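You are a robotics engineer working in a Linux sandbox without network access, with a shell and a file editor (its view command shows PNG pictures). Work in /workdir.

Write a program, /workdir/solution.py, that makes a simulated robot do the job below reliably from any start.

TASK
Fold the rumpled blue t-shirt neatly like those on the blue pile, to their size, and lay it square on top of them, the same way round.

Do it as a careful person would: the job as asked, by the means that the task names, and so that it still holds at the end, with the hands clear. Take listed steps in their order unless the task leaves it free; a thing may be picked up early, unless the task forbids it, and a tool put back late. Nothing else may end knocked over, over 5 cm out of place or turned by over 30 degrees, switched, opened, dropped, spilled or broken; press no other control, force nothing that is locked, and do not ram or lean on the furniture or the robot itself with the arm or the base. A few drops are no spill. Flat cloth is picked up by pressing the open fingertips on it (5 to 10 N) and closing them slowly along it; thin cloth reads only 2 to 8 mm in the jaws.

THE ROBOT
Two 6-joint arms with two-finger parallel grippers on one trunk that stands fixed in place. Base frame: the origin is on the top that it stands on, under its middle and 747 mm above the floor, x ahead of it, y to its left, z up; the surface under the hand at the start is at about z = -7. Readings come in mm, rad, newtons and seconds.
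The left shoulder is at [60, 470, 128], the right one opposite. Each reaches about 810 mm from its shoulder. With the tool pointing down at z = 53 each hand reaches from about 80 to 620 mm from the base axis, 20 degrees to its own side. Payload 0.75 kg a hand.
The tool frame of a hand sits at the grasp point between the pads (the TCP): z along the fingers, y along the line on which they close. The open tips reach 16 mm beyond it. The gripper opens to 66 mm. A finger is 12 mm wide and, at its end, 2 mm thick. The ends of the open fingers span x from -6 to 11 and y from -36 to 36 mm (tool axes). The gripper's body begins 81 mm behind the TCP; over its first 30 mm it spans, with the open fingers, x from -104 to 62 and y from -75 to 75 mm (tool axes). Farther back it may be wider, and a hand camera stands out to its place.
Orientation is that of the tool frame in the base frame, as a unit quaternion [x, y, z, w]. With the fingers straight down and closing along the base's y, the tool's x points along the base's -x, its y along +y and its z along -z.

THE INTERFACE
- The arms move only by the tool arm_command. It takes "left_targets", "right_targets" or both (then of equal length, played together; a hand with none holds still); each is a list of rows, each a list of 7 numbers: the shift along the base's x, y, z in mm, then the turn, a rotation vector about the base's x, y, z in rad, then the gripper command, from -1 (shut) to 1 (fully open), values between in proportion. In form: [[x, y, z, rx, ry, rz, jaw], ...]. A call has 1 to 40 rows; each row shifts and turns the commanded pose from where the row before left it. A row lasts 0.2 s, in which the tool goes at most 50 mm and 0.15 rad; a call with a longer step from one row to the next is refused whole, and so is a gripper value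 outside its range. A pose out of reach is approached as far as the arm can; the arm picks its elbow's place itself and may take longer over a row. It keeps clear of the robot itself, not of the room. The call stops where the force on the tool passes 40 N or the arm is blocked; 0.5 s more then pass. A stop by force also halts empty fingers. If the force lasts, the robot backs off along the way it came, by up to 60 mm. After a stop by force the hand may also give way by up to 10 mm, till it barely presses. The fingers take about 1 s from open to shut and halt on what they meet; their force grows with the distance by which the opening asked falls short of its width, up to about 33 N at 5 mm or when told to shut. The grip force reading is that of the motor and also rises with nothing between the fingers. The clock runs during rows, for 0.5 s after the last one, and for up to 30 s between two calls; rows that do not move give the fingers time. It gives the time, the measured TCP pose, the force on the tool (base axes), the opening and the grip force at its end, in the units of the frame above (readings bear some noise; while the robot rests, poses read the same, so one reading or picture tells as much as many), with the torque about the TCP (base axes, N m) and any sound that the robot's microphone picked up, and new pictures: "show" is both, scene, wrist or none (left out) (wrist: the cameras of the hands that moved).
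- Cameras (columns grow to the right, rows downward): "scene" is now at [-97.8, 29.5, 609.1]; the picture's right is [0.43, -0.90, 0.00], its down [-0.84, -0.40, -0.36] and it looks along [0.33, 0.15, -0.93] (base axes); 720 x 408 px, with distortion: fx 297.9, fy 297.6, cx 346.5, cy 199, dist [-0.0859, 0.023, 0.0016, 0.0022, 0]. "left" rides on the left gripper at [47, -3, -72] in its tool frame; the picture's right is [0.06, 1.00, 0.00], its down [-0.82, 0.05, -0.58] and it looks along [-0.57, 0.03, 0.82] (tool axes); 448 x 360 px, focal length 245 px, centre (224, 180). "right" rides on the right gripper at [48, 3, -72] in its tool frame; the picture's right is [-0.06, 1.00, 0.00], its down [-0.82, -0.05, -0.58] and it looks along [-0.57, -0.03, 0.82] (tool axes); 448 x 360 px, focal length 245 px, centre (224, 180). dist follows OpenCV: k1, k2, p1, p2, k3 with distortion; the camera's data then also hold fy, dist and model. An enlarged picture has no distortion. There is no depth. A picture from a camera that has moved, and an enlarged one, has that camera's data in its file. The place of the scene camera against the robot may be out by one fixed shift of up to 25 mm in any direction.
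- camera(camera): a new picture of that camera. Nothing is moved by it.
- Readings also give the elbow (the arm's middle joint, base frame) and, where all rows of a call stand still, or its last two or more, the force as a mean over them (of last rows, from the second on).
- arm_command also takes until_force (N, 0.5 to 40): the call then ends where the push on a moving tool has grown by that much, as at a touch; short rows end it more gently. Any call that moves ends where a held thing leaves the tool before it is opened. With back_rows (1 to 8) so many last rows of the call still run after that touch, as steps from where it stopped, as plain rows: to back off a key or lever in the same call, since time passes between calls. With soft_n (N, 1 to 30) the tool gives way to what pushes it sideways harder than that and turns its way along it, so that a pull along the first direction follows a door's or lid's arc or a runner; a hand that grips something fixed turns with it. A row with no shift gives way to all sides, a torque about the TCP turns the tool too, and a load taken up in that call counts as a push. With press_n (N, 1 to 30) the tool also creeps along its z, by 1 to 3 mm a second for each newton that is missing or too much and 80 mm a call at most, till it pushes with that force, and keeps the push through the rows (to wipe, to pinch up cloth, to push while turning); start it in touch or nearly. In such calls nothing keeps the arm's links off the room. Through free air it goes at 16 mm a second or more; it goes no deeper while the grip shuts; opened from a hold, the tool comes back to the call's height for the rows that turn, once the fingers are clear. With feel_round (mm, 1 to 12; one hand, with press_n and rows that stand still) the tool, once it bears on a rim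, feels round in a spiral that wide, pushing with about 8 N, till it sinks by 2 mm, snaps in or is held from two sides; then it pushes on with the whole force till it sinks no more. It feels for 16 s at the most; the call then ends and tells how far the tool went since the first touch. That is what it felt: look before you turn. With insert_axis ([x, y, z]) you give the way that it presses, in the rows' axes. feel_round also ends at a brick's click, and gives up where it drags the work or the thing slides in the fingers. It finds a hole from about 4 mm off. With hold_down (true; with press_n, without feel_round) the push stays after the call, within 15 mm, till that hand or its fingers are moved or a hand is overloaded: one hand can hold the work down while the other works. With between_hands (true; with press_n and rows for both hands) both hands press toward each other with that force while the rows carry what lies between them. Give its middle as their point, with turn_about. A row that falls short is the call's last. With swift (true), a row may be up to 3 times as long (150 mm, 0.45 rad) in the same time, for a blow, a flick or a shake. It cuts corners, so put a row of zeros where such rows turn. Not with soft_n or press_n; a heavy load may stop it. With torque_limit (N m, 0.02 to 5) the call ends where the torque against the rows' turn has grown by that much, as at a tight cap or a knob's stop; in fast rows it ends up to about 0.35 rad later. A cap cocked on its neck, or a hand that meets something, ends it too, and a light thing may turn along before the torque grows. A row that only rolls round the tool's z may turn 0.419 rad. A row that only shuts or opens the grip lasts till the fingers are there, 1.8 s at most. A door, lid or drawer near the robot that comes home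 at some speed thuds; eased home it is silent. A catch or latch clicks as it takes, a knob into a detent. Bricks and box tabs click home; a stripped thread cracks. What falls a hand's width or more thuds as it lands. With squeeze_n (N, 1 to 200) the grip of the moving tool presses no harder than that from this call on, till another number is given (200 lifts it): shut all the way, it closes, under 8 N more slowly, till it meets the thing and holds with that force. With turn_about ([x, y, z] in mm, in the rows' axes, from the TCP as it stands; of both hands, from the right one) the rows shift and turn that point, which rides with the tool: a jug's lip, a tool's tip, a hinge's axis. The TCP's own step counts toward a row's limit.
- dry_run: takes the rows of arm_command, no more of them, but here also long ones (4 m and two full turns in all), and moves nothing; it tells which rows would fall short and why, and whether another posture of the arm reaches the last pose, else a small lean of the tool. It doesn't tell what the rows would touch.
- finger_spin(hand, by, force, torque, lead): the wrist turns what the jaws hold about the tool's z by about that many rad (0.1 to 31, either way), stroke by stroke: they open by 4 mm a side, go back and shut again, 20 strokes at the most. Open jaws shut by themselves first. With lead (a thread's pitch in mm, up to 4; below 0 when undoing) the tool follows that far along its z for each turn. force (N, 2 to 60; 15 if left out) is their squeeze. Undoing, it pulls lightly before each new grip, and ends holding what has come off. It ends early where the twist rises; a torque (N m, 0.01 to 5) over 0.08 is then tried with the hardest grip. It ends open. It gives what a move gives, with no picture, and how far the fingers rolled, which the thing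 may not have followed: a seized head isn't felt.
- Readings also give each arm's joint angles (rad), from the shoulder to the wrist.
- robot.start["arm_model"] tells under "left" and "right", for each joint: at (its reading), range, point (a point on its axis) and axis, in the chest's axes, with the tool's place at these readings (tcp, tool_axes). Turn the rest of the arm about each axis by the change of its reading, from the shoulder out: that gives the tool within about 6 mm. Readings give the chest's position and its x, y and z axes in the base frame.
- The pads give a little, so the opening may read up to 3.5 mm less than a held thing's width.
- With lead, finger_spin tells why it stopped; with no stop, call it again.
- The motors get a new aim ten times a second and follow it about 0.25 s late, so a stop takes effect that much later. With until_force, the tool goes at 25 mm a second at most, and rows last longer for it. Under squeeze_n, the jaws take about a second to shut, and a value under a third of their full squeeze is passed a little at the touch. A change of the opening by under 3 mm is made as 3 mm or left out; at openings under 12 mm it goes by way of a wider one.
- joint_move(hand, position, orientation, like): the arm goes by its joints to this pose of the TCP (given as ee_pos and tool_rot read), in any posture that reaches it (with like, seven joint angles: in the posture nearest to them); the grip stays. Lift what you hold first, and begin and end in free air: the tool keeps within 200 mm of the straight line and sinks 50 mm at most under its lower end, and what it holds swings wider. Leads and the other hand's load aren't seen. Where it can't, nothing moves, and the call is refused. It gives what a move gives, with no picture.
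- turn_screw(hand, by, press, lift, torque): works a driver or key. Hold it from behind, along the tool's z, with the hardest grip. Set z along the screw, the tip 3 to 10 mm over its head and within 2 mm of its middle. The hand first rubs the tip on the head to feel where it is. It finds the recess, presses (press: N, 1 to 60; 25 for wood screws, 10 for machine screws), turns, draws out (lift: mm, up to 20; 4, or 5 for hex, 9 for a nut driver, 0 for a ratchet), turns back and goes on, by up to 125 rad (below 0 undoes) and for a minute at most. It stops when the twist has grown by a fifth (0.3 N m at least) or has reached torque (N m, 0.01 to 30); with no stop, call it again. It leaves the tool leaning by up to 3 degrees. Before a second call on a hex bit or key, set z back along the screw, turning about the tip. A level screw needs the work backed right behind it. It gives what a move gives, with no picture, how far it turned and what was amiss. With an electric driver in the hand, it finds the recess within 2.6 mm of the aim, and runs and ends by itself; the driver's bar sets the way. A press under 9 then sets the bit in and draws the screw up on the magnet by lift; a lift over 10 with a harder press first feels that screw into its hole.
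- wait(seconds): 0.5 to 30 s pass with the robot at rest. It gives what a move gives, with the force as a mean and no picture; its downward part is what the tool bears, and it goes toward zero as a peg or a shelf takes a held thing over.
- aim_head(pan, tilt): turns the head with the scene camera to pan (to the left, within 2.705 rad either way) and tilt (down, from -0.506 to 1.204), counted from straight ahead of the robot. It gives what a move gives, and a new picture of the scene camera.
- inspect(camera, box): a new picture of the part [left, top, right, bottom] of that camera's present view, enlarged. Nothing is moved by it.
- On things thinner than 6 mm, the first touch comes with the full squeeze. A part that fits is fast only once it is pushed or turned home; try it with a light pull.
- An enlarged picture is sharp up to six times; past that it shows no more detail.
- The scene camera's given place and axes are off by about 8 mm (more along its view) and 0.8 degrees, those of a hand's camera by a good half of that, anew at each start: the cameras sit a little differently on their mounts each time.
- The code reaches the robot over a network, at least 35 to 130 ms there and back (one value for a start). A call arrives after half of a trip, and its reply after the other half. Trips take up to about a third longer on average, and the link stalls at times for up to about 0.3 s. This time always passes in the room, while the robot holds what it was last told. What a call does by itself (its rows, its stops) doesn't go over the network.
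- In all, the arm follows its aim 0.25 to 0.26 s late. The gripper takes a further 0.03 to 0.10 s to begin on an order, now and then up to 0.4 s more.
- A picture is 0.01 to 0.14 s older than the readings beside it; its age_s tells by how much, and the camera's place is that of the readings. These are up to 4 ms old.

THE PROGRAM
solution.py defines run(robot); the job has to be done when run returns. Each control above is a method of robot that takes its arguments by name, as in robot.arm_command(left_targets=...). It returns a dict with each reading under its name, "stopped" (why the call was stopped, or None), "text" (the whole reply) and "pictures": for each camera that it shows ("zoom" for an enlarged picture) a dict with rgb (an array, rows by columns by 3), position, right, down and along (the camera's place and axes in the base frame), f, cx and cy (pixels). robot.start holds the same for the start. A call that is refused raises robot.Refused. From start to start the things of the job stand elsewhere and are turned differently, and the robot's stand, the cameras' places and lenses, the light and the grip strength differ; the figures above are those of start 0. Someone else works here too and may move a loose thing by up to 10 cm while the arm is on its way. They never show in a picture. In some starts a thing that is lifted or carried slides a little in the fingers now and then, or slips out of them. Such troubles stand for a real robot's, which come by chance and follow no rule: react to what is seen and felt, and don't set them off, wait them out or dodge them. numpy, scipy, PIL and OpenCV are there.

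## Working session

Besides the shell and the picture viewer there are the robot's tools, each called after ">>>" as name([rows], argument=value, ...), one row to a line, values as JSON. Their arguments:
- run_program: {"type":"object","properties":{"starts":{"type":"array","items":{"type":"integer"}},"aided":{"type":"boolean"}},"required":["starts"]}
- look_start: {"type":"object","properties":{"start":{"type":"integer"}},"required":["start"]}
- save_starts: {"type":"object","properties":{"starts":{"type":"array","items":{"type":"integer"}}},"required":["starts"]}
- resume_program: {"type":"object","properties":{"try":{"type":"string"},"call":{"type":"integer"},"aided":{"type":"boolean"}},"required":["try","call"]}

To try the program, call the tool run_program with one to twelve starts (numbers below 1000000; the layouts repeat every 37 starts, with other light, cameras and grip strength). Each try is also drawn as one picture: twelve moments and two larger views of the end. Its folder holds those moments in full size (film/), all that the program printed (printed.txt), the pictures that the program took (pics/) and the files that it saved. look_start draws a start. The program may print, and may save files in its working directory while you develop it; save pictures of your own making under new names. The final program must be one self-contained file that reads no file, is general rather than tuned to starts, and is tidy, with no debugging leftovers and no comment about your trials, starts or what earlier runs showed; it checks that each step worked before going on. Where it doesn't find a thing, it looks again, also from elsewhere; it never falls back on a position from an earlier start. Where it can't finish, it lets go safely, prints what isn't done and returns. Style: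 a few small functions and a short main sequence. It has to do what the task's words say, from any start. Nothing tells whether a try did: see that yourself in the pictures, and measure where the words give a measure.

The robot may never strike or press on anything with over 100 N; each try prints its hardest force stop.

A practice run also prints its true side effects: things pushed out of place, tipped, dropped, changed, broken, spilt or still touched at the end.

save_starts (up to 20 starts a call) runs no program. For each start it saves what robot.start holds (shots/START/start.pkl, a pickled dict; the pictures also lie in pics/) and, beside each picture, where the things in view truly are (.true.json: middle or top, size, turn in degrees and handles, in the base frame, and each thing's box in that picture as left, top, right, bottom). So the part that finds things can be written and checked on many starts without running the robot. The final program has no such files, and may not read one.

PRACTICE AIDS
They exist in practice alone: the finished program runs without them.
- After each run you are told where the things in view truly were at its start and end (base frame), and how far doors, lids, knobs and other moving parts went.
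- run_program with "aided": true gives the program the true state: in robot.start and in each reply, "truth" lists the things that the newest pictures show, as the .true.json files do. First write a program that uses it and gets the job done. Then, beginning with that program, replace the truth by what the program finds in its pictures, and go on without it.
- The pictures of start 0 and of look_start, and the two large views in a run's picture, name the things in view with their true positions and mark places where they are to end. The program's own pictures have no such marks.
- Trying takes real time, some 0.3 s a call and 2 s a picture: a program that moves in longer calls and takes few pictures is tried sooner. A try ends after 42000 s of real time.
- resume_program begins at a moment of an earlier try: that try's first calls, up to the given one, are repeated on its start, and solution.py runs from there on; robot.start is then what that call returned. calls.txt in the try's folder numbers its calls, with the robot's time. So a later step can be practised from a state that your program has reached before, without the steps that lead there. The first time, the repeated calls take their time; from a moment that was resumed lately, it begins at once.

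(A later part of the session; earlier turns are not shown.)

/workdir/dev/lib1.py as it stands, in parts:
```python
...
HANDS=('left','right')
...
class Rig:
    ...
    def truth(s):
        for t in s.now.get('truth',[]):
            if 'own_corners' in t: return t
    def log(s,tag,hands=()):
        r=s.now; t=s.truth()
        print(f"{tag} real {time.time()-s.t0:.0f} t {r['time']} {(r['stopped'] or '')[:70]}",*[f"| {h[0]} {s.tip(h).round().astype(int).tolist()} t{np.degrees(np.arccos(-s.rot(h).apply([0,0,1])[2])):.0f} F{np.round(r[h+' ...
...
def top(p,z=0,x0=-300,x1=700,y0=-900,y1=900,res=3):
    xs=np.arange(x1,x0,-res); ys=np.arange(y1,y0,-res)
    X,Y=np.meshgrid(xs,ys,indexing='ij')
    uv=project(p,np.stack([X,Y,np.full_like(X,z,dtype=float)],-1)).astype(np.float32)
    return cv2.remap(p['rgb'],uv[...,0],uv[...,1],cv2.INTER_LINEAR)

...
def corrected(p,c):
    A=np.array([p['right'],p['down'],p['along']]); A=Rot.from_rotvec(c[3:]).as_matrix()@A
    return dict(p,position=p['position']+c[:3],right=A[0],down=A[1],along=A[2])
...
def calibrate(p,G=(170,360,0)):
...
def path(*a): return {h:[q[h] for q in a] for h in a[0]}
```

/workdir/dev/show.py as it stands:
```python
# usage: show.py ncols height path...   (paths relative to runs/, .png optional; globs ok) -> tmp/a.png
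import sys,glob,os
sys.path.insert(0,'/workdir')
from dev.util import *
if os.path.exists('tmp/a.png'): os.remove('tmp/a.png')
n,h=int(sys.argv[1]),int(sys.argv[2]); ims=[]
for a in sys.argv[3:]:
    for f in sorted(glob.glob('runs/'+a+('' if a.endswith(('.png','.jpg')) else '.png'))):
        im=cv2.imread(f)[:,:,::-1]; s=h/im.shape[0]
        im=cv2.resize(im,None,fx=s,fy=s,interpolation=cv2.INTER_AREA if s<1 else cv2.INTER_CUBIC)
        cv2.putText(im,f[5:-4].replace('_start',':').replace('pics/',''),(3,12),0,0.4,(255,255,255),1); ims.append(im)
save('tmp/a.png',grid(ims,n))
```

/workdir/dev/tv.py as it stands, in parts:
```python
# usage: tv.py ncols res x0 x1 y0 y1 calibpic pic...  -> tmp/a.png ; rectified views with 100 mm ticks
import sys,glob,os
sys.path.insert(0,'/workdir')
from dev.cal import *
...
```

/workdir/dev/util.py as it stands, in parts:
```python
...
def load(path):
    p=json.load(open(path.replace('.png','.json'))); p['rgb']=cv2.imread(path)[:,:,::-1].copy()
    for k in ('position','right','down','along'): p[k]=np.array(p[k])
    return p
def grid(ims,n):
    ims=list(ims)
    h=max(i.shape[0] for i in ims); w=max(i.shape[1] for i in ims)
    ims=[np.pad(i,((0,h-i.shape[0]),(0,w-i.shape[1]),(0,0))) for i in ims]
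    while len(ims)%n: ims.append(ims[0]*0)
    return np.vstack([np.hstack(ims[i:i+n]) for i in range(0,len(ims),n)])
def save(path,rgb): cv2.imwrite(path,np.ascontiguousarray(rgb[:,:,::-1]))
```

>>> run_program(starts=[52,58,60,61,62,63,64,65,68,69,71,72], aided=true)

```text
start 52: the program ran to its end; ended at 8 s after 5 calls; force stops 0; side effects: none; picture: runs/019_start52/film.png
truly, at the start (base frame, mm): rumpled blue t-shirt middle [181.0, -136.0, 25.0], its own corners (two of the hem, then the upper outer ends) [[166.0, -125.0, 0.0], [182.0, -190.0, 0.0], [192.0, -231.0, 4.0], [139.0, -47.0, 0.0]], the middle of its top edge [148.0, -247.0, 1.0], 24% lying open; folded blue t-shirt middle [163.0, 267.0, 51.0], turned 97.0 degrees; folded blue t-shirt middle [150.0, 266.0, 30.0], turned 98.0 degrees; folded blue t-shirt middle [159.0, 264.0, 9.0], turned 95.0 degrees
truly, at the end (base frame, mm): rumpled blue t-shirt middle [181.0, -136.0, 25.0], its own corners (two of the hem, then the upper outer ends) [[166.0, -125.0, 0.0], [182.0, -190.0, 0.0], [192.0, -231.0, 4.0], [139.0, -47.0, 0.0]], the middle of its top edge [148.0, -247.0, 1.0], 24% lying open; folded blue t-shirt middle [163.0, 267.0, 51.0], turned 97.0 degrees; folded blue t-shirt middle [150.0, 266.0, 30.0], turned 98.0 degrees; folded blue t-shirt middle [159.0, 264.0, 9.0], turned 95.0 degrees

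start 58: the program ran to its end; ended at 7 s after 5 calls; force stops 0; side effects: none; picture: runs/019_start58/film.png
truly, at the start (base frame, mm): rumpled blue t-shirt middle [279.0, -72.0, 22.0], its own corners (two of the hem, then the upper outer ends) [[260.0, -68.0, -2.0], [304.0, -118.0, -2.0], [333.0, -150.0, 2.0], [200.0, -12.0, -3.0]], the middle of its top edge [301.0, -184.0, -2.0], 24% lying open; folded blue t-shirt middle [237.0, 298.0, 49.0], turned 93.0 degrees; folded blue t-shirt middle [224.0, 298.0, 27.0], turned 94.0 degrees; folded blue t-shirt middle [233.0, 295.0, 7.0], turned 91.0 degrees
truly, at the end (base frame, mm): rumpled blue t-shirt middle [279.0, -72.0, 22.0], its own corners (two of the hem, then the upper outer ends) [[260.0, -68.0, -2.0], [304.0, -118.0, -2.0], [333.0, -150.0, 2.0], [200.0, -12.0, -3.0]], the middle of its top edge [301.0, -184.0, -2.0], 24% lying open; folded blue t-shirt middle [237.0, 298.0, 49.0], turned 93.0 degrees; folded blue t-shirt middle [224.0, 298.0, 27.0], turned 94.0 degrees; folded blue t-shirt middle [233.0, 295.0, 7.0], turned 91.0 degrees

start 60: the program ran to its end; ended at 7 s after 5 calls; force stops 0; side effects: none; picture: runs/019_start60/film.png
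truly, at the start (base frame, mm): rumpled blue t-shirt middle [126.0, -220.0, 20.0], its own corners (two of the hem, then the upper outer ends) [[110.0, -211.0, -5.0], [135.0, -273.0, -5.0], [152.0, -312.0, -1.0], [71.0, -138.0, -5.0]], the middle of its top edge [111.0, -334.0, -5.0], 24% lying open; folded blue t-shirt middle [114.0, 224.0, 46.0], turned 96.0 degrees; folded blue t-shirt middle [101.0, 223.0, 25.0], turned 97.0 degrees
truly, at the end (base frame, mm): rumpled blue t-shirt middle [126.0, -220.0, 20.0], its own corners (two of the hem, then the upper outer ends) [[110.0, -211.0, -5.0], [135.0, -273.0, -5.0], [152.0, -312.0, -1.0], [71.0, -138.0, -5.0]], the middle of its top edge [111.0, -334.0, -5.0], 24% lying open; folded blue t-shirt middle [114.0, 224.0, 46.0], turned 96.0 degrees; folded blue t-shirt middle [101.0, 223.0, 25.0], turned 97.0 degrees; folded blue t-shirt middle [110.0, 221.0, 4.0], turned 95.0 degrees

start 61: the program ran to its end; ended at 6 s after 5 calls; force stops 0; side effects: none; picture: runs/019_start61/film.png
truly, at the start (base frame, mm): rumpled blue t-shirt middle [130.0, 190.0, 21.0], its own corners (two of the hem, then the upper outer ends) [[148.0, 186.0, -4.0], [107.0, 239.0, -4.0], [81.0, 272.0, 0.0], [205.0, 126.0, -4.0]], the middle of its top edge [114.0, 304.0, -3.0], 24% lying open; folded blue t-shirt middle [123.0, -234.0, 47.0], turned -88.0 degrees; folded blue t-shirt middle [136.0, -235.0, 26.0], turned -87.0 degrees; folded blue t-shirt middle [128.0, -231.0, 5.0], turned -90.0 degrees
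truly, at the end (base frame, mm): rumpled blue t-shirt middle [130.0, 190.0, 21.0], its own corners (two of the hem, then the upper outer ends) [[148.0, 186.0, -4.0], [107.0, 239.0, -4.0], [81.0, 272.0, 0.0], [205.0, 126.0, -4.0]], the middle of its top edge [114.0, 304.0, -3.0], 24% lying open; folded blue t-shirt middle [123.0, -234.0, 47.0], turned -88.0 degrees; folded blue t-shirt middle [136.0, -235.0, 26.0], turned -87.0 degrees; folded blue t-shirt middle [128.0, -231.0, 5.0], turned -90.0 degrees

start 62: the program ran to its end; ended at 8 s after 5 calls; force stops 0; side effects: none; picture: runs/019_start62/film.png
truly, at the start (base frame, mm): rumpled blue t-shirt middle [173.0, -183.0, 22.0], its own corners (two of the hem, then the upper outer ends) [[156.0, -173.0, -3.0], [181.0, -235.0, -2.0], [198.0, -274.0, 2.0], [118.0, -100.0, -3.0]], the middle of its top edge [157.0, -297.0, -2.0], 24% lying open; folded blue t-shirt middle [216.0, 209.0, 48.0], turned 89.0 degrees; folded blue t-shirt middle [203.0, 210.0, 27.0], turned 91.0 degrees; folded blue t-shirt middle [212.0, 207.0, 6.0], turned 88.0 degrees
truly, at the end (base frame, mm): rumpled blue t-shirt middle [173.0, -183.0, 22.0], its own corners (two of the hem, then the upper outer ends) [[156.0, -173.0, -3.0], [181.0, -235.0, -2.0], [198.0, -274.0, 2.0], [118.0, -100.0, -3.0]], the middle of its top edge [157.0, -297.0, -2.0], 24% lying open; folded blue t-shirt middle [216.0, 209.0, 48.0], turned 89.0 degrees; folded blue t-shirt middle [203.0, 210.0, 27.0], turned 91.0 degrees; folded blue t-shirt middle [212.0, 207.0, 6.0], turned 88.0 degrees

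start 63: the program ran to its end; ended at 7 s after 5 calls; force stops 0; side effects: none; picture: runs/019_start63/film.png
truly, at the start (base frame, mm): rumpled blue t-shirt middle [246.0, -270.0, 24.0], its own corners (two of the hem, then the upper outer ends) [[228.0, -266.0, 0.0], [270.0, -318.0, 0.0], [297.0, -351.0, 4.0], [170.0, -207.0, -1.0]], the middle of its top edge [263.0, -384.0, 0.0], 24% lying open; folded blue t-shirt middle [188.0, 191.0, 50.0], turned 91.0 degrees; folded blue t-shirt middle [175.0, 192.0, 29.0], turned 92.0 degrees; folded blue t-shirt middle [183.0, 189.0, 8.0], turned 89.0 degrees
truly, at the end (base frame, mm): rumpled blue t-shirt middle [246.0, -270.0, 24.0], its own corners (two of the hem, then the upper outer ends) [[228.0, -266.0, 0.0], [270.0, -318.0, 0.0], [297.0, -351.0, 4.0], [170.0, -207.0, -1.0]], the middle of its top edge [263.0, -384.0, 0.0], 24% lying open; folded blue t-shirt middle [188.0, 191.0, 50.0], turned 91.0 degrees; folded blue t-shirt middle [175.0, 192.0, 29.0], turned 92.0 degrees; folded blue t-shirt middle [183.0, 189.0, 8.0], turned 89.0 degrees

start 64: the program ran to its end; ended at 7 s after 5 calls; force stops 0; side effects: none; picture: runs/019_start64/film.png
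truly, at the start (base frame, mm): rumpled blue t-shirt middle [101.0, 208.0, 18.0], its own corners (two of the hem, then the upper outer ends) [[120.0, 209.0, -6.0], [66.0, 248.0, -6.0], [32.0, 273.0, -2.0], [191.0, 166.0, -6.0]], the middle of its top edge [55.0, 314.0, -6.0], 24% lying open; folded blue t-shirt middle [124.0, -239.0, 45.0], turned -91.0 degrees; folded blue t-shirt middle [137.0, -240.0, 23.0], turned -90.0 degrees; folded blue t-shirt middle [128.0, -236.0, 3.0], turned -92.0 degrees
truly, at the end (base frame, mm): rumpled blue t-shirt middle [101.0, 208.0, 18.0], its own corners (two of the hem, then the upper outer ends) [[120.0, 209.0, -6.0], [66.0, 248.0, -6.0], [32.0, 273.0, -2.0], [191.0, 166.0, -6.0]], the middle of its top edge [55.0, 314.0, -6.0], 24% lying open; folded blue t-shirt middle [124.0, -239.0, 45.0], turned -91.0 degrees; folded blue t-shirt middle [137.0, -240.0, 23.0], turned -90.0 degrees; folded blue t-shirt middle [128.0, -236.0, 3.0], turned -92.0 degrees

start 65: the program ran to its end; ended at 7 s after 5 calls; force stops 0; side effects: none; picture: runs/019_start65/film.png
truly, at the start (base frame, mm): rumpled blue t-shirt middle [199.0, -179.0, 21.0], its own corners (two of the hem, then the upper outer ends) [[182.0, -172.0, -4.0], [213.0, -231.0, -4.0], [232.0, -268.0, 0.0], [138.0, -102.0, -4.0]], the middle of its top edge [193.0, -294.0, -4.0], 24% lying open; folded blue t-shirt middle [199.0, 169.0, 47.0], turned 93.0 degrees; folded blue t-shirt middle [186.0, 169.0, 26.0], turned 94.0 degrees; folded blue t-shirt middle [194.0, 166.0, 5.0], turned 92.0 degrees
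truly, at the end (base frame, mm): rumpled blue t-shirt middle [199.0, -179.0, 21.0], its own corners (two of the hem, then the upper outer ends) [[182.0, -172.0, -4.0], [213.0, -231.0, -4.0], [232.0, -268.0, 0.0], [138.0, -102.0, -4.0]], the middle of its top edge [193.0, -294.0, -4.0], 24% lying open; folded blue t-shirt middle [199.0, 169.0, 47.0], turned 93.0 degrees; folded blue t-shirt middle [186.0, 169.0, 26.0], turned 94.0 degrees; folded blue t-shirt middle [194.0, 166.0, 5.0], turned 92.0 degrees

start 68: the program ran to its end; ended at 7 s after 5 calls; force stops 0; side effects: none; picture: runs/019_start68/film.png
truly, at the start (base frame, mm): rumpled blue t-shirt middle [147.0, -218.0, 25.0], its own corners (two of the hem, then the upper outer ends) [[130.0, -209.0, 1.0], [159.0, -270.0, 1.0], [177.0, -308.0, 5.0], [88.0, -138.0, 0.0]], the middle of its top edge [137.0, -332.0, 1.0], 24% lying open; folded blue t-shirt middle [229.0, 207.0, 52.0], turned 84.0 degrees; folded blue t-shirt middle [217.0, 210.0, 30.0], turned 85.0 degrees; folded blue t-shirt middle [225.0, 205.0, 10.0], turned 82.0 degrees
truly, at the end (base frame, mm): rumpled blue t-shirt middle [147.0, -218.0, 25.0], its own corners (two of the hem, then the upper outer ends) [[130.0, -209.0, 1.0], [159.0, -270.0, 1.0], [177.0, -308.0, 5.0], [88.0, -138.0, 0.0]], the middle of its top edge [137.0, -332.0, 1.0], 24% lying open; folded blue t-shirt middle [229.0, 207.0, 52.0], turned 84.0 degrees; folded blue t-shirt middle [217.0, 210.0, 30.0], turned 85.0 degrees; folded blue t-shirt middle [225.0, 205.0, 10.0], turned 82.0 degrees

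start 69: the program ran to its end; ended at 7 s after 5 calls; force stops 0; side effects: none; picture: runs/019_start69/film.png
truly, at the start (base frame, mm): rumpled blue t-shirt middle [201.0, -236.0, 20.0], its own corners (two of the hem, then the upper outer ends) [[182.0, -235.0, -5.0], [231.0, -280.0, -5.0], [262.0, -309.0, -1.0], [116.0, -185.0, -5.0]], the middle of its top edge [234.0, -346.0, -4.0], 24% lying open
truly, at the end (base frame, mm): rumpled blue t-shirt middle [201.0, -236.0, 20.0], its own corners (two of the hem, then the upper outer ends) [[182.0, -235.0, -5.0], [231.0, -280.0, -5.0], [262.0, -309.0, -1.0], [116.0, -185.0, -5.0]], the middle of its top edge [234.0, -346.0, -4.0], 24% lying open; folded blue t-shirt middle [122.0, 195.0, 46.0], turned 95.0 degrees; folded blue t-shirt middle [109.0, 194.0, 25.0], turned 96.0 degrees

start 71: the program ran to its end; ended at 7 s after 5 calls; force stops 0; side effects: none; picture: runs/019_start71/film.png
truly, at the start (base frame, mm): rumpled blue t-shirt middle [179.0, -214.0, 22.0], its own corners (two of the hem, then the upper outer ends) [[164.0, -203.0, -3.0], [181.0, -267.0, -2.0], [193.0, -308.0, 2.0], [134.0, -126.0, -3.0]], the middle of its top edge [150.0, -325.0, -2.0], 24% lying open; folded blue t-shirt middle [233.0, 211.0, 48.0], turned 85.0 degrees; folded blue t-shirt middle [220.0, 213.0, 27.0], turned 86.0 degrees; folded blue t-shirt middle [229.0, 209.0, 6.0], turned 83.0 degrees
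truly, at the end (base frame, mm): rumpled blue t-shirt middle [179.0, -214.0, 22.0], its own corners (two of the hem, then the upper outer ends) [[164.0, -203.0, -3.0], [181.0, -267.0, -2.0], [193.0, -308.0, 2.0], [134.0, -126.0, -3.0]], the middle of its top edge [150.0, -325.0, -2.0], 24% lying open; folded blue t-shirt middle [233.0, 211.0, 48.0], turned 85.0 degrees; folded blue t-shirt middle [220.0, 213.0, 27.0], turned 86.0 degrees; folded blue t-shirt middle [229.0, 209.0, 6.0], turned 83.0 degrees

start 72: the program ran to its end; ended at 7 s after 5 calls; force stops 0; side effects: none; picture: runs/019_start72/film.png
truly, at the start (base frame, mm): rumpled blue t-shirt middle [107.0, -203.0, 24.0], its own corners (two of the hem, then the upper outer ends) [[89.0, -198.0, 0.0], [126.0, -253.0, 0.0], [150.0, -288.0, 4.0], [36.0, -134.0, -1.0]], the middle of its top edge [114.0, -318.0, 0.0], 24% lying open; folded blue t-shirt middle [107.0, 232.0, 51.0], turned 96.0 degrees; folded blue t-shirt middle [94.0, 232.0, 29.0], turned 97.0 degrees
truly, at the end (base frame, mm): rumpled blue t-shirt middle [107.0, -203.0, 24.0], its own corners (two of the hem, then the upper outer ends) [[89.0, -198.0, 0.0], [126.0, -253.0, 0.0], [150.0, -288.0, 4.0], [36.0, -134.0, -1.0]], the middle of its top edge [114.0, -318.0, 0.0], 24% lying open; folded blue t-shirt middle [107.0, 232.0, 51.0], turned 96.0 degrees; folded blue t-shirt middle [94.0, 232.0, 29.0], turned 97.0 degrees; folded blue t-shirt middle [103.0, 230.0, 9.0], turned 94.0 degrees
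```

```bash
cd /workdir; ls runs/018_start38/pics; python3 - <<'E'
import sys,glob
sys.path.insert(0,'/workdir')
from dev.cal import *
ims=[]
for d in sorted(glob.glob('runs/01[89]_*')):
    f=sorted(glob.glob(d+'/pics/*scene.png'))[-1]; p=load(f)
    c,e,k=calibrate(p,(170,364,0))
    print(d[-2:],c[:3].round(),np.degrees(c[3:]).round(1),round(e,2),k,round(p['f']))
    im=top(corrected(p,c),-4,-200,700,-620,620,5); cv2.putText(im,d[-2:],(3,15),0,.5,(255,255,255)); ims.append(im)
save('tmp/a.png',grid(ims,6))
E
```

```text
000_left.json
000_left.png
000_right.json
000_right.png
000_scene.json
000_scene.png
002_scene.json
002_scene.png
003_scene.json
003_scene.png
004_scene.json
004_scene.png
005_zoom.json
005_zoom.png
37 [-2. 20.  9.] [ 0.4 -0.1  0.5] 0.46 162 315
38 [  6.   3. -12.] [-0.3  1.   0. ] 0.03 161 307
39 [-3. 10. -0.] [-0.1 -0.8  0.3] 0.04 164 313
40 [-14.  16.   5.] [-0.4 -0.1  0.6] 0.04 164 296
41 [ 8.  0. -4.] [ 0.4 -0.5 -0. ] 0.02 140 286
42 [ -3. -10.  18.] [0.6 0.1 0.6] 0.06 159 308
43 [ 3.  7. -7.] [-0.2  0.7 -0.4] 0.04 164 369
45 [  9.  13. -16.] [-0.6  0.3 -1. ] 0.09 160 301
48 [-13.   2. -10.] [-0.3 -0.1  0.2] 0.03 158 358
49 [14. -8.  7.] [ 0.3 -0.6 -0.4] 0.4 155 278
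55 [-3.  7. -6.] [0.1 0.3 0.2] 0.03 164 328
56 [-17.   6.   5.] [ 0.5  0.7 -0.5] 0.05 156 341
52 [ -3.  -1. -15.] [ 0.6  0.2 -0. ] 0.01 144 294
58 [-3.  5. -7.] [ 0.3 -0.2 -0. ] 0.03 150 346
60 [-1.  4. -1.] [-0.   0.2 -0.5] 0.46 164 290
61 [ 4.  3. 16.] [ 0.1 -0.1  0.7] 0.09 157 345
62 [-11.   1.   1.] [ 0.  -0.5  0.5] 0.03 164 319
63 [18.  2. -1.] [-0.1 -0.5  0.1] 0.03 164 275
64 [-3. -2. 15.] [-0.5  0.4  0.3] 0.06 150 323
65 [  4. -15.   2.] [-0.4  0.6  0.4] 0.44 160 279
68 [ -2. -15.  -9.] [-0.4  0.4 -0.1] 0.02 164 324
69 [ 3. 10. -1.] [ 0.   0.6 -0.2] 0.03 164 319
71 [ -3. -11.  -4.] [-0.1 -0.9 -0.4] 0.46 164 278
72 [ -7.  20. -23.] [ 0.5 -0.1  0.1] 0.02 164 356
```

View /workdir/tmp/a.png

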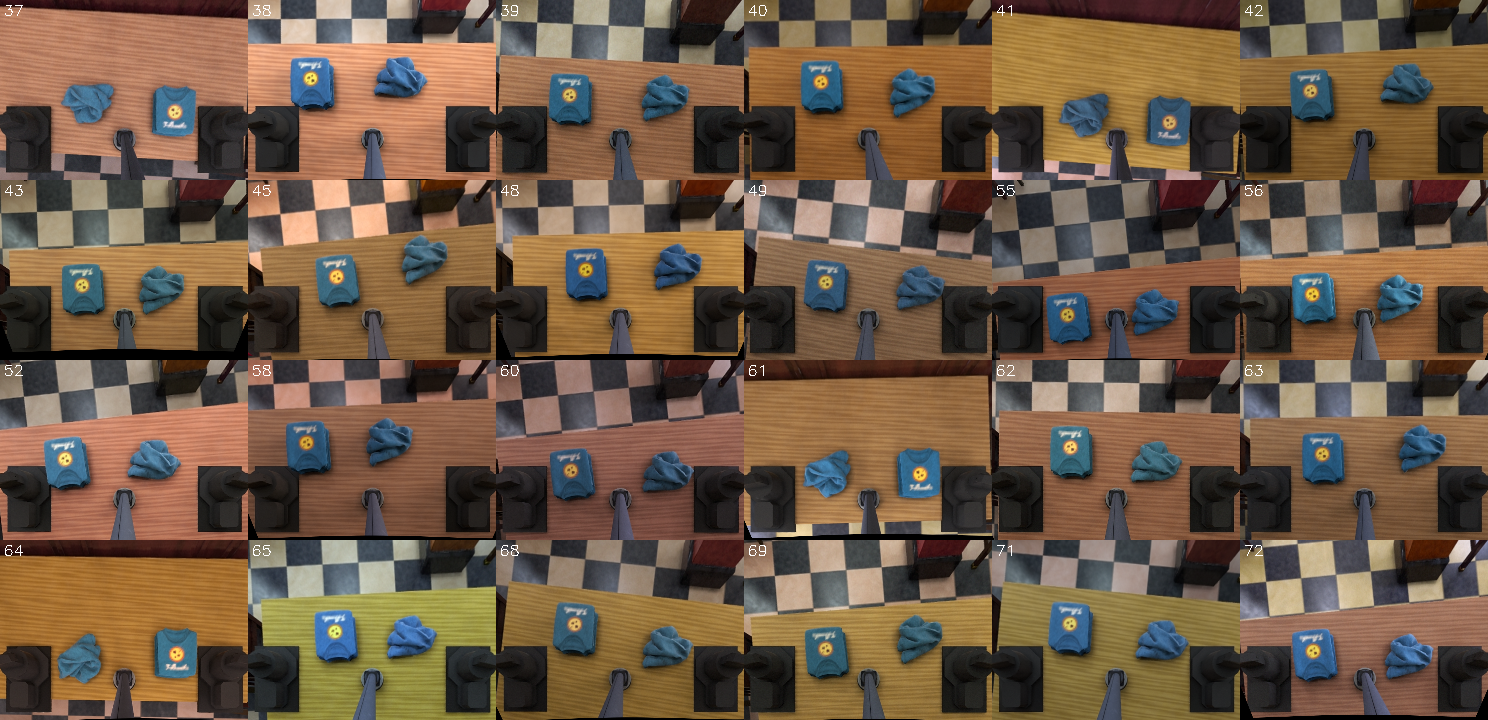

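```bash
mkdir -p /workdir/src && cd /workdir && cat > src/a_vision.py <<'E'
"""Fold the rumpled t-shirt like those on the pile and lay it on top of them.

Lengths are in mm and angles in degrees. All planning is done in a work frame: the base frame,
mirrored where needed so that the pile is on the left.
"""
import cv2
import numpy as np
from scipy import ndimage
from scipy.optimize import least_squares
from scipy.spatial import cKDTree
from scipy.spatial.transform import Rotation

# The robot.
L, R = HANDS = ("left", "right")
OUT = {L: 1, R: -1}
SHOULDER = {L: np.array([60.0, 470, 128]), R: np.array([60.0, -470, 128])}
PLATE = (170, 364)  # front and inner edge of the black plates under the arms
TIP = np.array([2.5, 0, 16])  # fingertips in the tool frame
DOWN = Rotation.from_quat([0, 1, 0, 0])

# Top views are maps of the table with this cell size and extent.
CELL, ORIGIN, CELLS = 2.0, np.array([-200.0, -600.0]), (440, 600)
GRID = ORIGIN + CELL * np.stack(np.indices(CELLS), -1)


class Setback(Exception):
    """A step did not work."""


# ---------------------------------------------------------------- geometry

def unit(deg):
    return np.array([np.cos(np.radians(deg)), np.sin(np.radians(deg))])


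def angle(v):
    return float(np.degrees(np.arctan2(v[1], v[0])))


def wrap(deg, period=360):
    return (deg + period / 2) % period - period / 2


def length(v):
    return np.linalg.norm(v, axis=-1)


def project(cam, points):
    """Pixels at which a camera sees the points."""
    d = np.asarray(points, float) - cam["position"]
    depth = np.maximum(d @ cam["along"], 1e-3)
    x, y = d @ cam["right"] / depth, d @ cam["down"] / depth
    k1, k2, p1, p2, k3 = cam["dist"]
    r2 = np.minimum(x * x + y * y, 4)
    k = 1 + k1 * r2 + k2 * r2 ** 2 + k3 * r2 ** 3
    x, y = x * k + 2 * p1 * x * y + p2 * (r2 + 2 * x * x), y * k + p1 * (r2 + 2 * y * y) + 2 * p2 * x * y
    return np.stack([cam["cx"] + cam["f"] * x, cam["cy"] + cam["fy"] * y], -1)


def on_plane(cam, pixels, z):
    """Points at height z that a camera sees at the pixels."""
    matrix = np.array([[cam["f"], 0, cam["cx"]], [0, cam["fy"], cam["cy"]], [0, 0, 1]])
    x, y = cv2.undistortPoints(pixels.reshape(-1, 1, 2), matrix, cam["dist"]).reshape(-1, 2).T
    rays = cam["along"] + np.outer(x, cam["right"]) + np.outer(y, cam["down"])
    return (cam["position"] + rays * (z - cam["position"][2]) / rays[:, 2:])[:, :2]


def sample(cam, points):
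    """Colours that a camera sees at a 2-d array of points; NaN outside its picture."""
    uv = project(cam, points).astype(np.float32)
    return cv2.remap(cam["rgb"].astype(np.float32), uv[..., 0], uv[..., 1], cv2.INTER_LINEAR,
                     borderValue=(np.nan,) * 3)


def at_height(points, z):
    points = np.asarray(points, float)
    return np.concatenate([points, np.full(points.shape[:-1] + (1,), z)], -1)


def remounted(cam, error):
    """The camera with a shift of its place and a turn about its own axes applied."""
    axes = Rotation.from_rotvec(error[3:]).as_matrix() @ [cam["right"], cam["down"], cam["along"]]
    return dict(cam, position=cam["position"] + error[:3], right=axes[0], down=axes[1], along=axes[2])


def mounting_error(cam):
    """Shift and turn of the scene camera that put the edges of the arms' plates in their places."""
    front = [([PLATE[0], s * y], [1, 0]) for s in (1, -1) for y in range(PLATE[1] + 8, PLATE[1] + 205, 6)]
    inner = [([x, s * PLATE[1]], [0, -s]) for s in (1, -1) for x in range(-126, PLATE[0] - 7, 6)]
    points, normals = np.array(front + inner, float).transpose(1, 0, 2)
    error, scale = np.zeros(6), np.array([15, 15, 15, 0.01, 0.01, 0.01])
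    for reach in (45, 12, 8):
        guess = remounted(cam, error)
        probes = at_height(points[:, None] + normals[:, None] * np.arange(-reach, reach, 0.5)[:, None], 0)
        warmth = sample(guess, probes) @ [1, 0, -0.5]
        rise = ndimage.gaussian_filter1d(np.nan_to_num(warmth), 2, axis=1, order=1)
        good = np.isfinite(warmth).all(1)
        good &= rise.max(1) > 0.3 * np.percentile(rise.max(1)[good], 70)
        pixels = project(guess, probes[np.arange(len(points)), rise.argmax(1)])[good]

        def misfit(e):
            off = (on_plane(remounted(cam, e), pixels, 0) - points[good]) * normals[good]
            return np.r_[off.sum(1), 1.5 * e / scale]
        error = least_squares(misfit, error, loss="soft_l1" if reach > 20 else "cauchy",
                              f_scale=1.5, x_scale=scale).x
    return error


# ---------------------------------------------------------------- pictures

def is_blue(rgb):
    red, green, blue = np.moveaxis(cv2.GaussianBlur(np.nan_to_num(rgb), (0, 0), 0.7), -1, 0)
    return (blue > 1.33 * red + 6) & (green > 1.15 * red + 3)


def blobs(mask, least):
    """Connected parts of a mask of at least so many mm2, holes filled, the largest first."""
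    labels, count = ndimage.label(ndimage.binary_opening(ndimage.binary_fill_holes(mask)))
    sizes = np.bincount(labels.ravel())[1:] * CELL ** 2
    return [labels == i + 1 for i in np.argsort(-sizes) if sizes[i] >= least]


def outline(mask):
    """Points along the edge of a blob in a top view."""
    contour = max(cv2.findContours(mask.astype(np.uint8), cv2.RETR_EXTERNAL, cv2.CHAIN_APPROX_NONE)[0], key=len)
    return ORIGIN + CELL * contour[:, 0, ::-1]


def emblem(rgb, cloth):
    """Mask of the yellow print on the cloth."""
    red, green, blue = np.moveaxis(np.nan_to_num(rgb), -1, 0)
    return ndimage.binary_opening(cloth & (red > 1.5 * blue + 10) & (green > 1.3 * blue + 10))


def far_edge(rgb):
    """The table's far edge as (x at y = 0, dx/dy): the nearest line that is no longer table-coloured."""
    logs = np.log(cv2.GaussianBlur(rgb, (0, 0), 1.5) + 8)
    known = np.isfinite(logs[..., 0]) & ~ndimage.binary_dilation(ndimage.binary_fill_holes(is_blue(rgb)), iterations=8)
    known &= (np.abs(GRID[..., 1]) < 420) & (GRID[..., 0] > 190)
    change = logs - np.median(logs[known & (GRID[..., 0] < 250)], axis=0)
    other = (change[..., 0] < -0.55) | (np.abs(change[..., 0] - change[..., 2]) > 0.3) | (change[..., 1] < -0.55)
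    x, y = GRID[known].T
    found = []
    for slope in np.arange(-0.2, 0.2, 0.01):
        rows = ((x - slope * y) / 4).astype(int)
        share = np.bincount(rows, other[known]) / (np.bincount(rows) + 20)
        first = np.argmax(share > 0.2) if share.max() > 0.2 else len(share) - 3
        found.append((first + share[first + 1] - share[first - 2], 4.0 * first, slope))
    return max(found)[1:]
E
python3 - <<'E'
import sys,glob,json
sys.path.insert(0,'/workdir')
from dev.util import load,grid,save
exec(open('src/a_vision.py').read())
def ld(f):
    p=load(f); p['dist']=np.array(p.get('dist') or [0]*5,float); p.setdefault('fy',p['f']); return p
ims=[]
for d in sorted(glob.glob('runs/01[89]_*')):
    a,b,c,z=[ld(f'{d}/pics/{n}.png') for n in('002_scene','003_scene','004_scene','005_zoom')]
    e=mounting_error(c); a,b,c,z=[remounted(p,e) for p in (a,b,c,z)]
    T=json.load(open(d+'/truth.json'))[-1]; P=sorted([t for t in T if 'size' in t],key=lambda t:-t['centre'][2]); zt=min(k[2] for t in T if 'own_corners' in t for k in t['own_corners'])-1
    rgb=sample(c,at_height(GRID,-4)); E=far_edge(rgb)
    # stereo
    def spot(p,h):
        im=sample(p,at_height(GRID,h)); bl=blobs(is_blue(im),15000); m=max(bl,key=lambda m:emblem(im,m).sum()); return GRID[emblem(im,m)].mean(0),m
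    s,_=spot(c,58); o=a if s[1]>0 else b; s2,_=spot(o,58)
    d1=(s-c['position'][:2])/(58-c['position'][2]); d2=(s2-o['position'][:2])/(58-o['position'][2])
    dz=-(s-s2)@(d1-d2)/((d1-d2)@(d1-d2))
    top=P[0]['foot_top_z'][1]
    s,m1=spot(z,top); _,m0=spot(z,zt+5)
    (cx,cy),(w,l),an=cv2.minAreaRect(outline(m0&m1).astype(np.float32))
    if w>l: w,l,an=l,w,an+90
    print(d[-2:],np.round(E,2),'top err %.1f'%(58+dz-top),'c',np.round([cx-P[0]['centre'][0],cy-P[0]['centre'][1]]),round(w),round(l),'yaw %.1f'%wrap(an-P[0]['yaw'],180),'spot',(s-P[0]['centre'][:2]).round())
    im=np.nan_to_num(rgb).astype(np.uint8); im[np.abs(GRID[...,0]-E[0]-E[1]*GRID[...,1])<4]=(255,0,0)
    m=is_blue(rgb); im[m&~ndimage.binary_erosion(m,iterations=2)]=(0,255,0)
    ims.append(cv2.resize(im[::-1,::-1],None,fx=.4,fy=.4,interpolation=cv2.INTER_AREA))
save('tmp/a.png',grid(ims,6))
E
```

```text
37 [6.36e+02 5.00e-02] top err 25.9 c [-5. -2.] 177 215 yaw 0.8 spot [-15.   1.]
38 [ 4.84e+02 -1.00e-02] top err -31.6 c [ 0. -2.] 174 206 yaw 0.0 spot [12. -4.]
39 [4.e+02 4.e-02] top err -61.5 c [-0.  1.] 177 213 yaw 1.3 spot [13. -2.]
40 [ 4.68e+02 -2.00e-02] top err -75.8 c [ 0. -4.] 176 208 yaw -1.0 spot [12. -4.]
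41 [5.92e+02 8.00e-02] top err 70.5 c [-3. -2.] 176 212 yaw 0.7 spot [-13.   3.]
42 [ 4.4e+02 -7.0e-02] top err -38.0 c [1. 2.] 178 212 yaw 0.2 spot [14. -0.]
43 [ 3.68e+02 -4.00e-02] top err -14.8 c [-0. -1.] 177 213 yaw 0.3 spot [13. -1.]
45 [ 4.2e+02 -1.0e-01] top err 73.6 c [ 0. -1.] 179 212 yaw 1.1 spot [13. -1.]
48 [ 4.32e+02 -3.00e-02] top err 13.1 c [-1. -2.] 176 209 yaw 0.2 spot [12. -3.]
49 [3.6e+02 1.2e-01] top err 43.5 c [-1.  2.] 177 218 yaw 1.0 spot [12. -2.]Traceback (most recent call last):
  File "<stdin>", line 19, in <module>
IndexError: list index out of range
```

View /workdir/tmp/a.png

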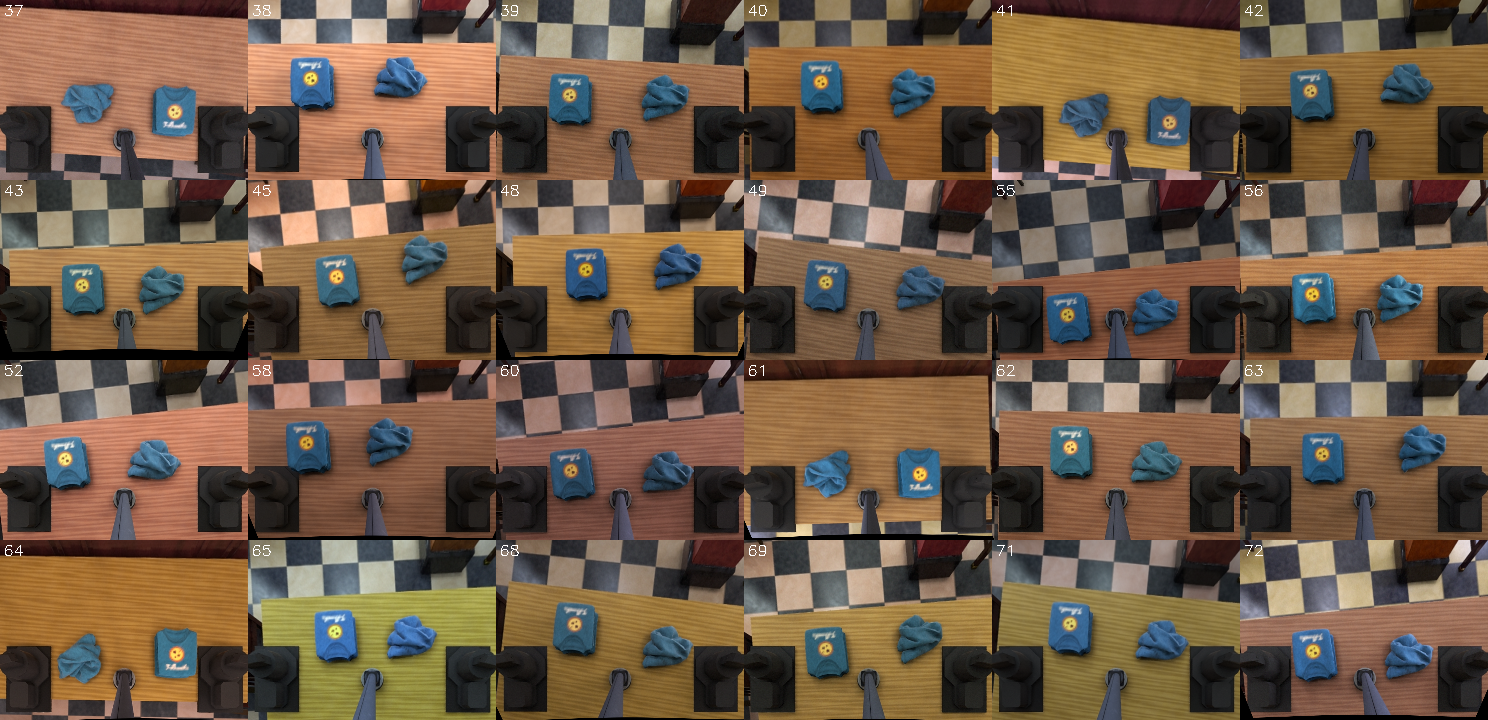

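```bash
cd /workdir && sed -n '/^def run/,$p' runs/004_start1/solution.py | head -30; python3 - <<'E'
import json
for n in ('002','003','004'):
    print(json.load(open(f'runs/018_start38/pics/{n}_scene.json'))['position'])
E
python3 dev/show.py 3 300 '018_start38/pics/00[23]_scene' '014_start0/pics/036_right'
```

```text
def run(robot):
    g=Rig(robot); t=g.truth()
    g.head(0,0.95)
    c=np.array(t['centre']); tip=np.array(t['own_corners'][3]); z0=tip[2]-1
    u=(c-tip)[:2]; u/=np.linalg.norm(u); p=tip[:2]+u*22
    az=np.degrees(np.arctan2(u[1],u[0]))%180
    g.move('above',right=([*p,110],tool(az)),left=([300,300,300],tool(-40)),gap=60)
    g.move('down',right=([*p,z0+24],tool(az)),step=30,show='wrist')
    g.grip(['right'],[60,60,45,30,15,0],press_n=6,show='wrist'); print(g.now['text'])
    q=[300,-60,620]
    g.move('lift',right=[([*p,200],tool(az)),(q,tool(bearing('right',q),85))],show='both')
    g.now.update(robot.wait(seconds=1)); g.log('wait')
    g.move('look',left=([250,330,350],tool(-70,60)),show='both')
    g.move('lay',right=[([300,-30,500],tool(60,70)),([300,-420,120],tool(40,20))],show='both')
    g.move('lay',right=[([300,-540,30],tool(0,0))])
    g.grip(['right'],[60])
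    g.move('up',right=[([300,-600,250],tool(0,0))],show='scene')
    robot.inspect(camera='scene',box=[320,100,600,300])
    for i in range(3):
        g.now.update(robot.wait(seconds=1)); g.log('wait')
[-108.2, 53.2, 612.7]
[-108.1, -53.1, 612.8]
[-85.8, -0.1, 612.8]
```

View /workdir/tmp/a.png

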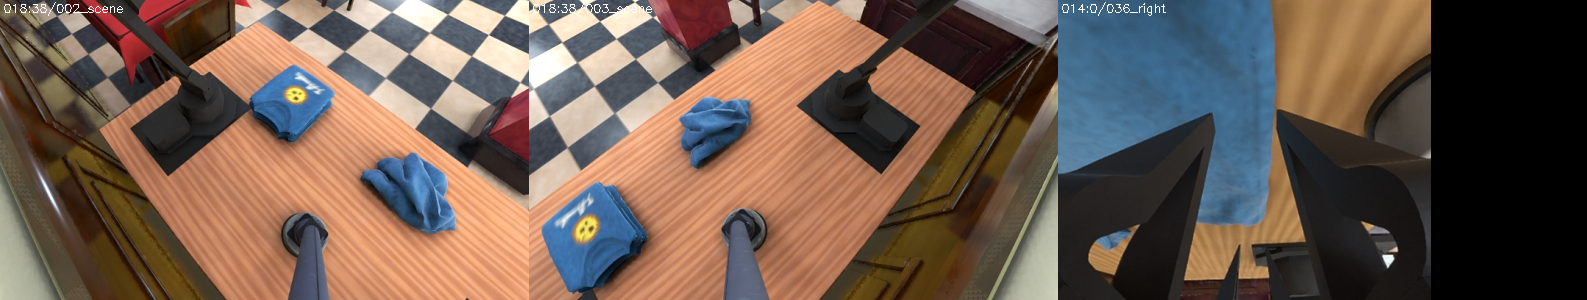

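```bash
cd /workdir && cat >> src/a_vision.py <<'E'


def corners(mask, radius=45):
    """Tips of a blob as (point, outward direction), the sharpest first."""
    edge, inside = outline(mask), GRID[mask]
    near = cKDTree(inside).query_ball_point(edge, radius)
    found = []
    for i in np.argsort([len(n) for n in near]):
        if len(near[i]) * CELL ** 2 < 0.42 * np.pi * radius ** 2 and all(length(edge[i] - p) > radius for p, _ in found):
            found.append((edge[i], angle(edge[i] - inside[near[i]].mean(0))))
    return found
E
cat > dev/off.py <<'E'
# offline helpers: exec(open('dev/off.py').read())
import sys,glob,json,os
sys.path.insert(0,'/workdir')
from dev.util import load,grid,save
if os.path.exists('tmp/a.png'): os.remove('tmp/a.png')
for f in sorted(glob.glob('src/[a-y]_*.py')): exec(open(f).read())
def ld(f):
    p=load(f); p['dist']=np.array(p.get('dist') or [0]*5,float); p.setdefault('fy',p['f']); return p
def px(p): return tuple(((np.asarray(p[:2])-ORIGIN)/CELL).round().astype(int)[::-1].tolist())
E
python3 - <<'E'
exec(open('dev/off.py').read())
ims=[];im2=[]
for d in sorted(glob.glob('runs/01[89]_*')):
    c,z=[ld(f'{d}/pics/{n}.png') for n in('004_scene','005_zoom')]
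    e=mounting_error(c); c,z=[remounted(p,e) for p in (c,z)]
    T=[t for t in json.load(open(d+'/truth.json'))[-1] if 'own_corners' in t][0]
    rgb=sample(c,at_height(GRID,-4)); E=far_edge(rgb)
    iz=sample(z,at_height(GRID,0)); m=min(blobs(is_blue(iz),15000),key=lambda m:emblem(iz,m).sum())
    C=corners(m); p,a=C[0]; o=np.array(T['own_corners'][3][:2])-p
    print(d[-2:],np.round(E,2).tolist(),round(o@unit(a)),round(o@unit(a+90)),round(a),end=' | ')
    im=np.nan_to_num(rgb).astype(np.uint8); im[np.abs(GRID[...,0]-E[0]-E[1]*GRID[...,1])<4]=(255,0,0)
    mm=is_blue(rgb); im[mm&~ndimage.binary_erosion(mm,iterations=2)]=(0,255,0)
    cv2.circle(im,px(p),8,(255,255,255),2)
    ims.append(cv2.resize(im[::-1,::-1],None,fx=.35,fy=.35,interpolation=cv2.INTER_AREA))
save('tmp/a.png',grid(ims,6))
E
```

```text
37 [636.0, 0.05] -230 42 114 | 38 [484.0, -0.01] -29 7 137 | 39 [400.0, 0.04] -32 -1 157 | 40 [468.0, -0.02] -29 -2 168 | 41 [592.0, 0.08] -225 38 124 | 42 [440.0, -0.07] -30 4 136 | 43 [368.0, -0.04] -31 -2 162 | 45 [420.0, -0.1] -27 -1 161 | 48 [432.0, -0.03] -28 0 157 | 49 [360.0, 0.12] -33 -2 149 | 55 [252.0, -0.11] -36 -4 150 | 56 [332.0, -0.06] -34 -1 155 | 52 [424.0, -0.12] -31 5 128 | 58 [480.0, -0.05] -28 3 161 | 60 [368.0, -0.1] -30 0 133 | 61 [608.0, -0.02] -234 16 127 | 62 [440.0, 0.01] -30 2 136 | 63 [416.0, -0.01] -29 -1 163 | 64 [612.0, 0.01] -229 38 149 | 65 [432.0, -0.06] -32 1 152 | 68 [432.0, 0.1] -28 1 143 | 69 [364.0, -0.09] -30 -3 164 | 71 [440.0, 0.09] -31 4 131 | 72 [364.0, -0.1] -30 -2 154 | 
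```

View /workdir/tmp/a.png

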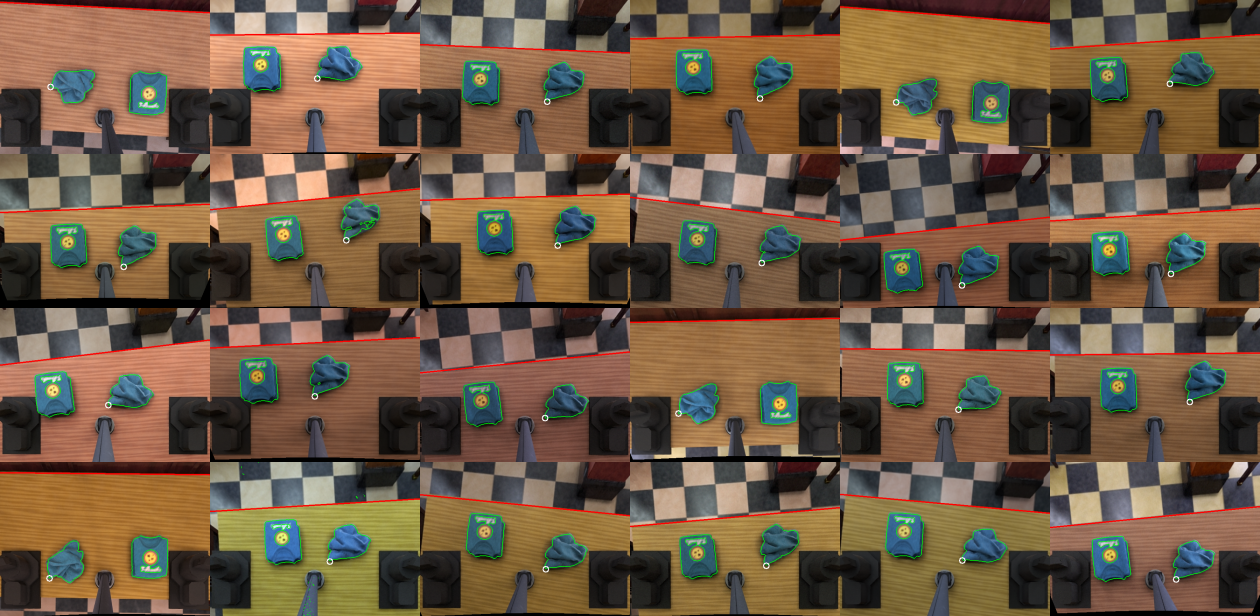

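```bash
cd /workdir && python3 - <<'E'
exec(open('dev/off.py').read())
for d in sorted(glob.glob('runs/01[89]_*')):
    c=ld(f'{d}/pics/004_scene.png'); c=remounted(c,mounting_error(c)); rgb=sample(c,at_height(GRID,-4)); E=far_edge(rgb)
    g=cv2.GaussianBlur(np.nan_to_num(rgb),(0,0),.7)+6; v=np.log((g[...,1]+g[...,2])/2/g[...,0])
    m=ndimage.binary_erosion(min(blobs(is_blue(rgb),15000),key=lambda m:emblem(rgb,m).sum()),iterations=3)
    fl=(GRID[...,0]>E[0]+80); pole=(GRID[...,0]<0)&(abs(GRID[...,1])<15); pl=(abs(GRID[...,0]-140)<20)&(abs(abs(GRID[...,1])-390)<15)
    print(d[-2:],np.percentile(v[m],[2,50]).round(2),np.percentile(v[fl],99).round(2),np.percentile(v[pole],95).round(2),np.median(v[pl]).round(2),end=' | ')
E
```

```text
Traceback (most recent call last):
  File "<stdin>", line 7, in <module>
IndexError: index -1 is out of bounds for axis 0 with size 0
```

```bash
cd /workdir && python3 - <<'E' 2>&1 | tail -5
exec(open('dev/off.py').read())
for d in sorted(glob.glob('runs/01[89]_*')):
    c=ld(f'{d}/pics/004_scene.png'); c=remounted(c,mounting_error(c)); rgb=sample(c,at_height(GRID,-4)); E=far_edge(rgb)
    g=cv2.GaussianBlur(np.nan_to_num(rgb),(0,0),.7)+6; v=np.log((g[...,1]+g[...,2])/2/g[...,0])
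    m=ndimage.binary_erosion(min(blobs(is_blue(rgb),15000),key=lambda m:emblem(rgb,m).sum()),iterations=3)
    fl=(GRID[...,0]>E[0]); pole=(GRID[...,0]<0)&(abs(GRID[...,1])<15); pl=(abs(GRID[...,0]-140)<20)&(abs(abs(GRID[...,1])-390)<15)
    print(d[-2:],*['%.2f'%a for a in (*np.percentile(v[m],[2,50]),np.percentile(v[fl],99),np.percentile(v[pole],95))],end=' | ')
E
```

```text
37 0.43 0.58 -0.41 0.06 | 38 0.47 0.66 0.16 0.21 | 39 0.48 0.68 0.16 0.21 | 40 0.53 0.75 0.07 0.11 | 41 0.35 0.48 -0.49 0.07 | 42 0.42 0.57 0.09 0.13 | 43 0.37 0.52 0.10 0.12 | 45 0.29 0.45 -0.03 0.01 | 48 0.42 0.64 0.03 0.08 | 49 0.37 0.52 0.09 0.13 | 55 0.55 0.76 0.16 0.22 | 56 0.48 0.71 0.14 0.13 | 52 0.38 0.54 0.10 0.13 | 58 0.40 0.60 0.04 0.08 | 60 0.35 0.51 0.07 0.09 | 61 0.50 0.71 -0.47 0.09 | 62 0.40 0.54 0.07 0.11 | 63 0.51 0.74 0.16 0.20 | 64 0.37 0.55 -0.57 -0.08 | 65 0.56 0.73 0.25 0.28 | 68 0.34 0.49 0.12 0.08 | 69 0.38 0.54 0.11 0.13 | 71 0.49 0.64 0.19 0.21 | 72 0.47 0.64 0.13 0.12 | 
```

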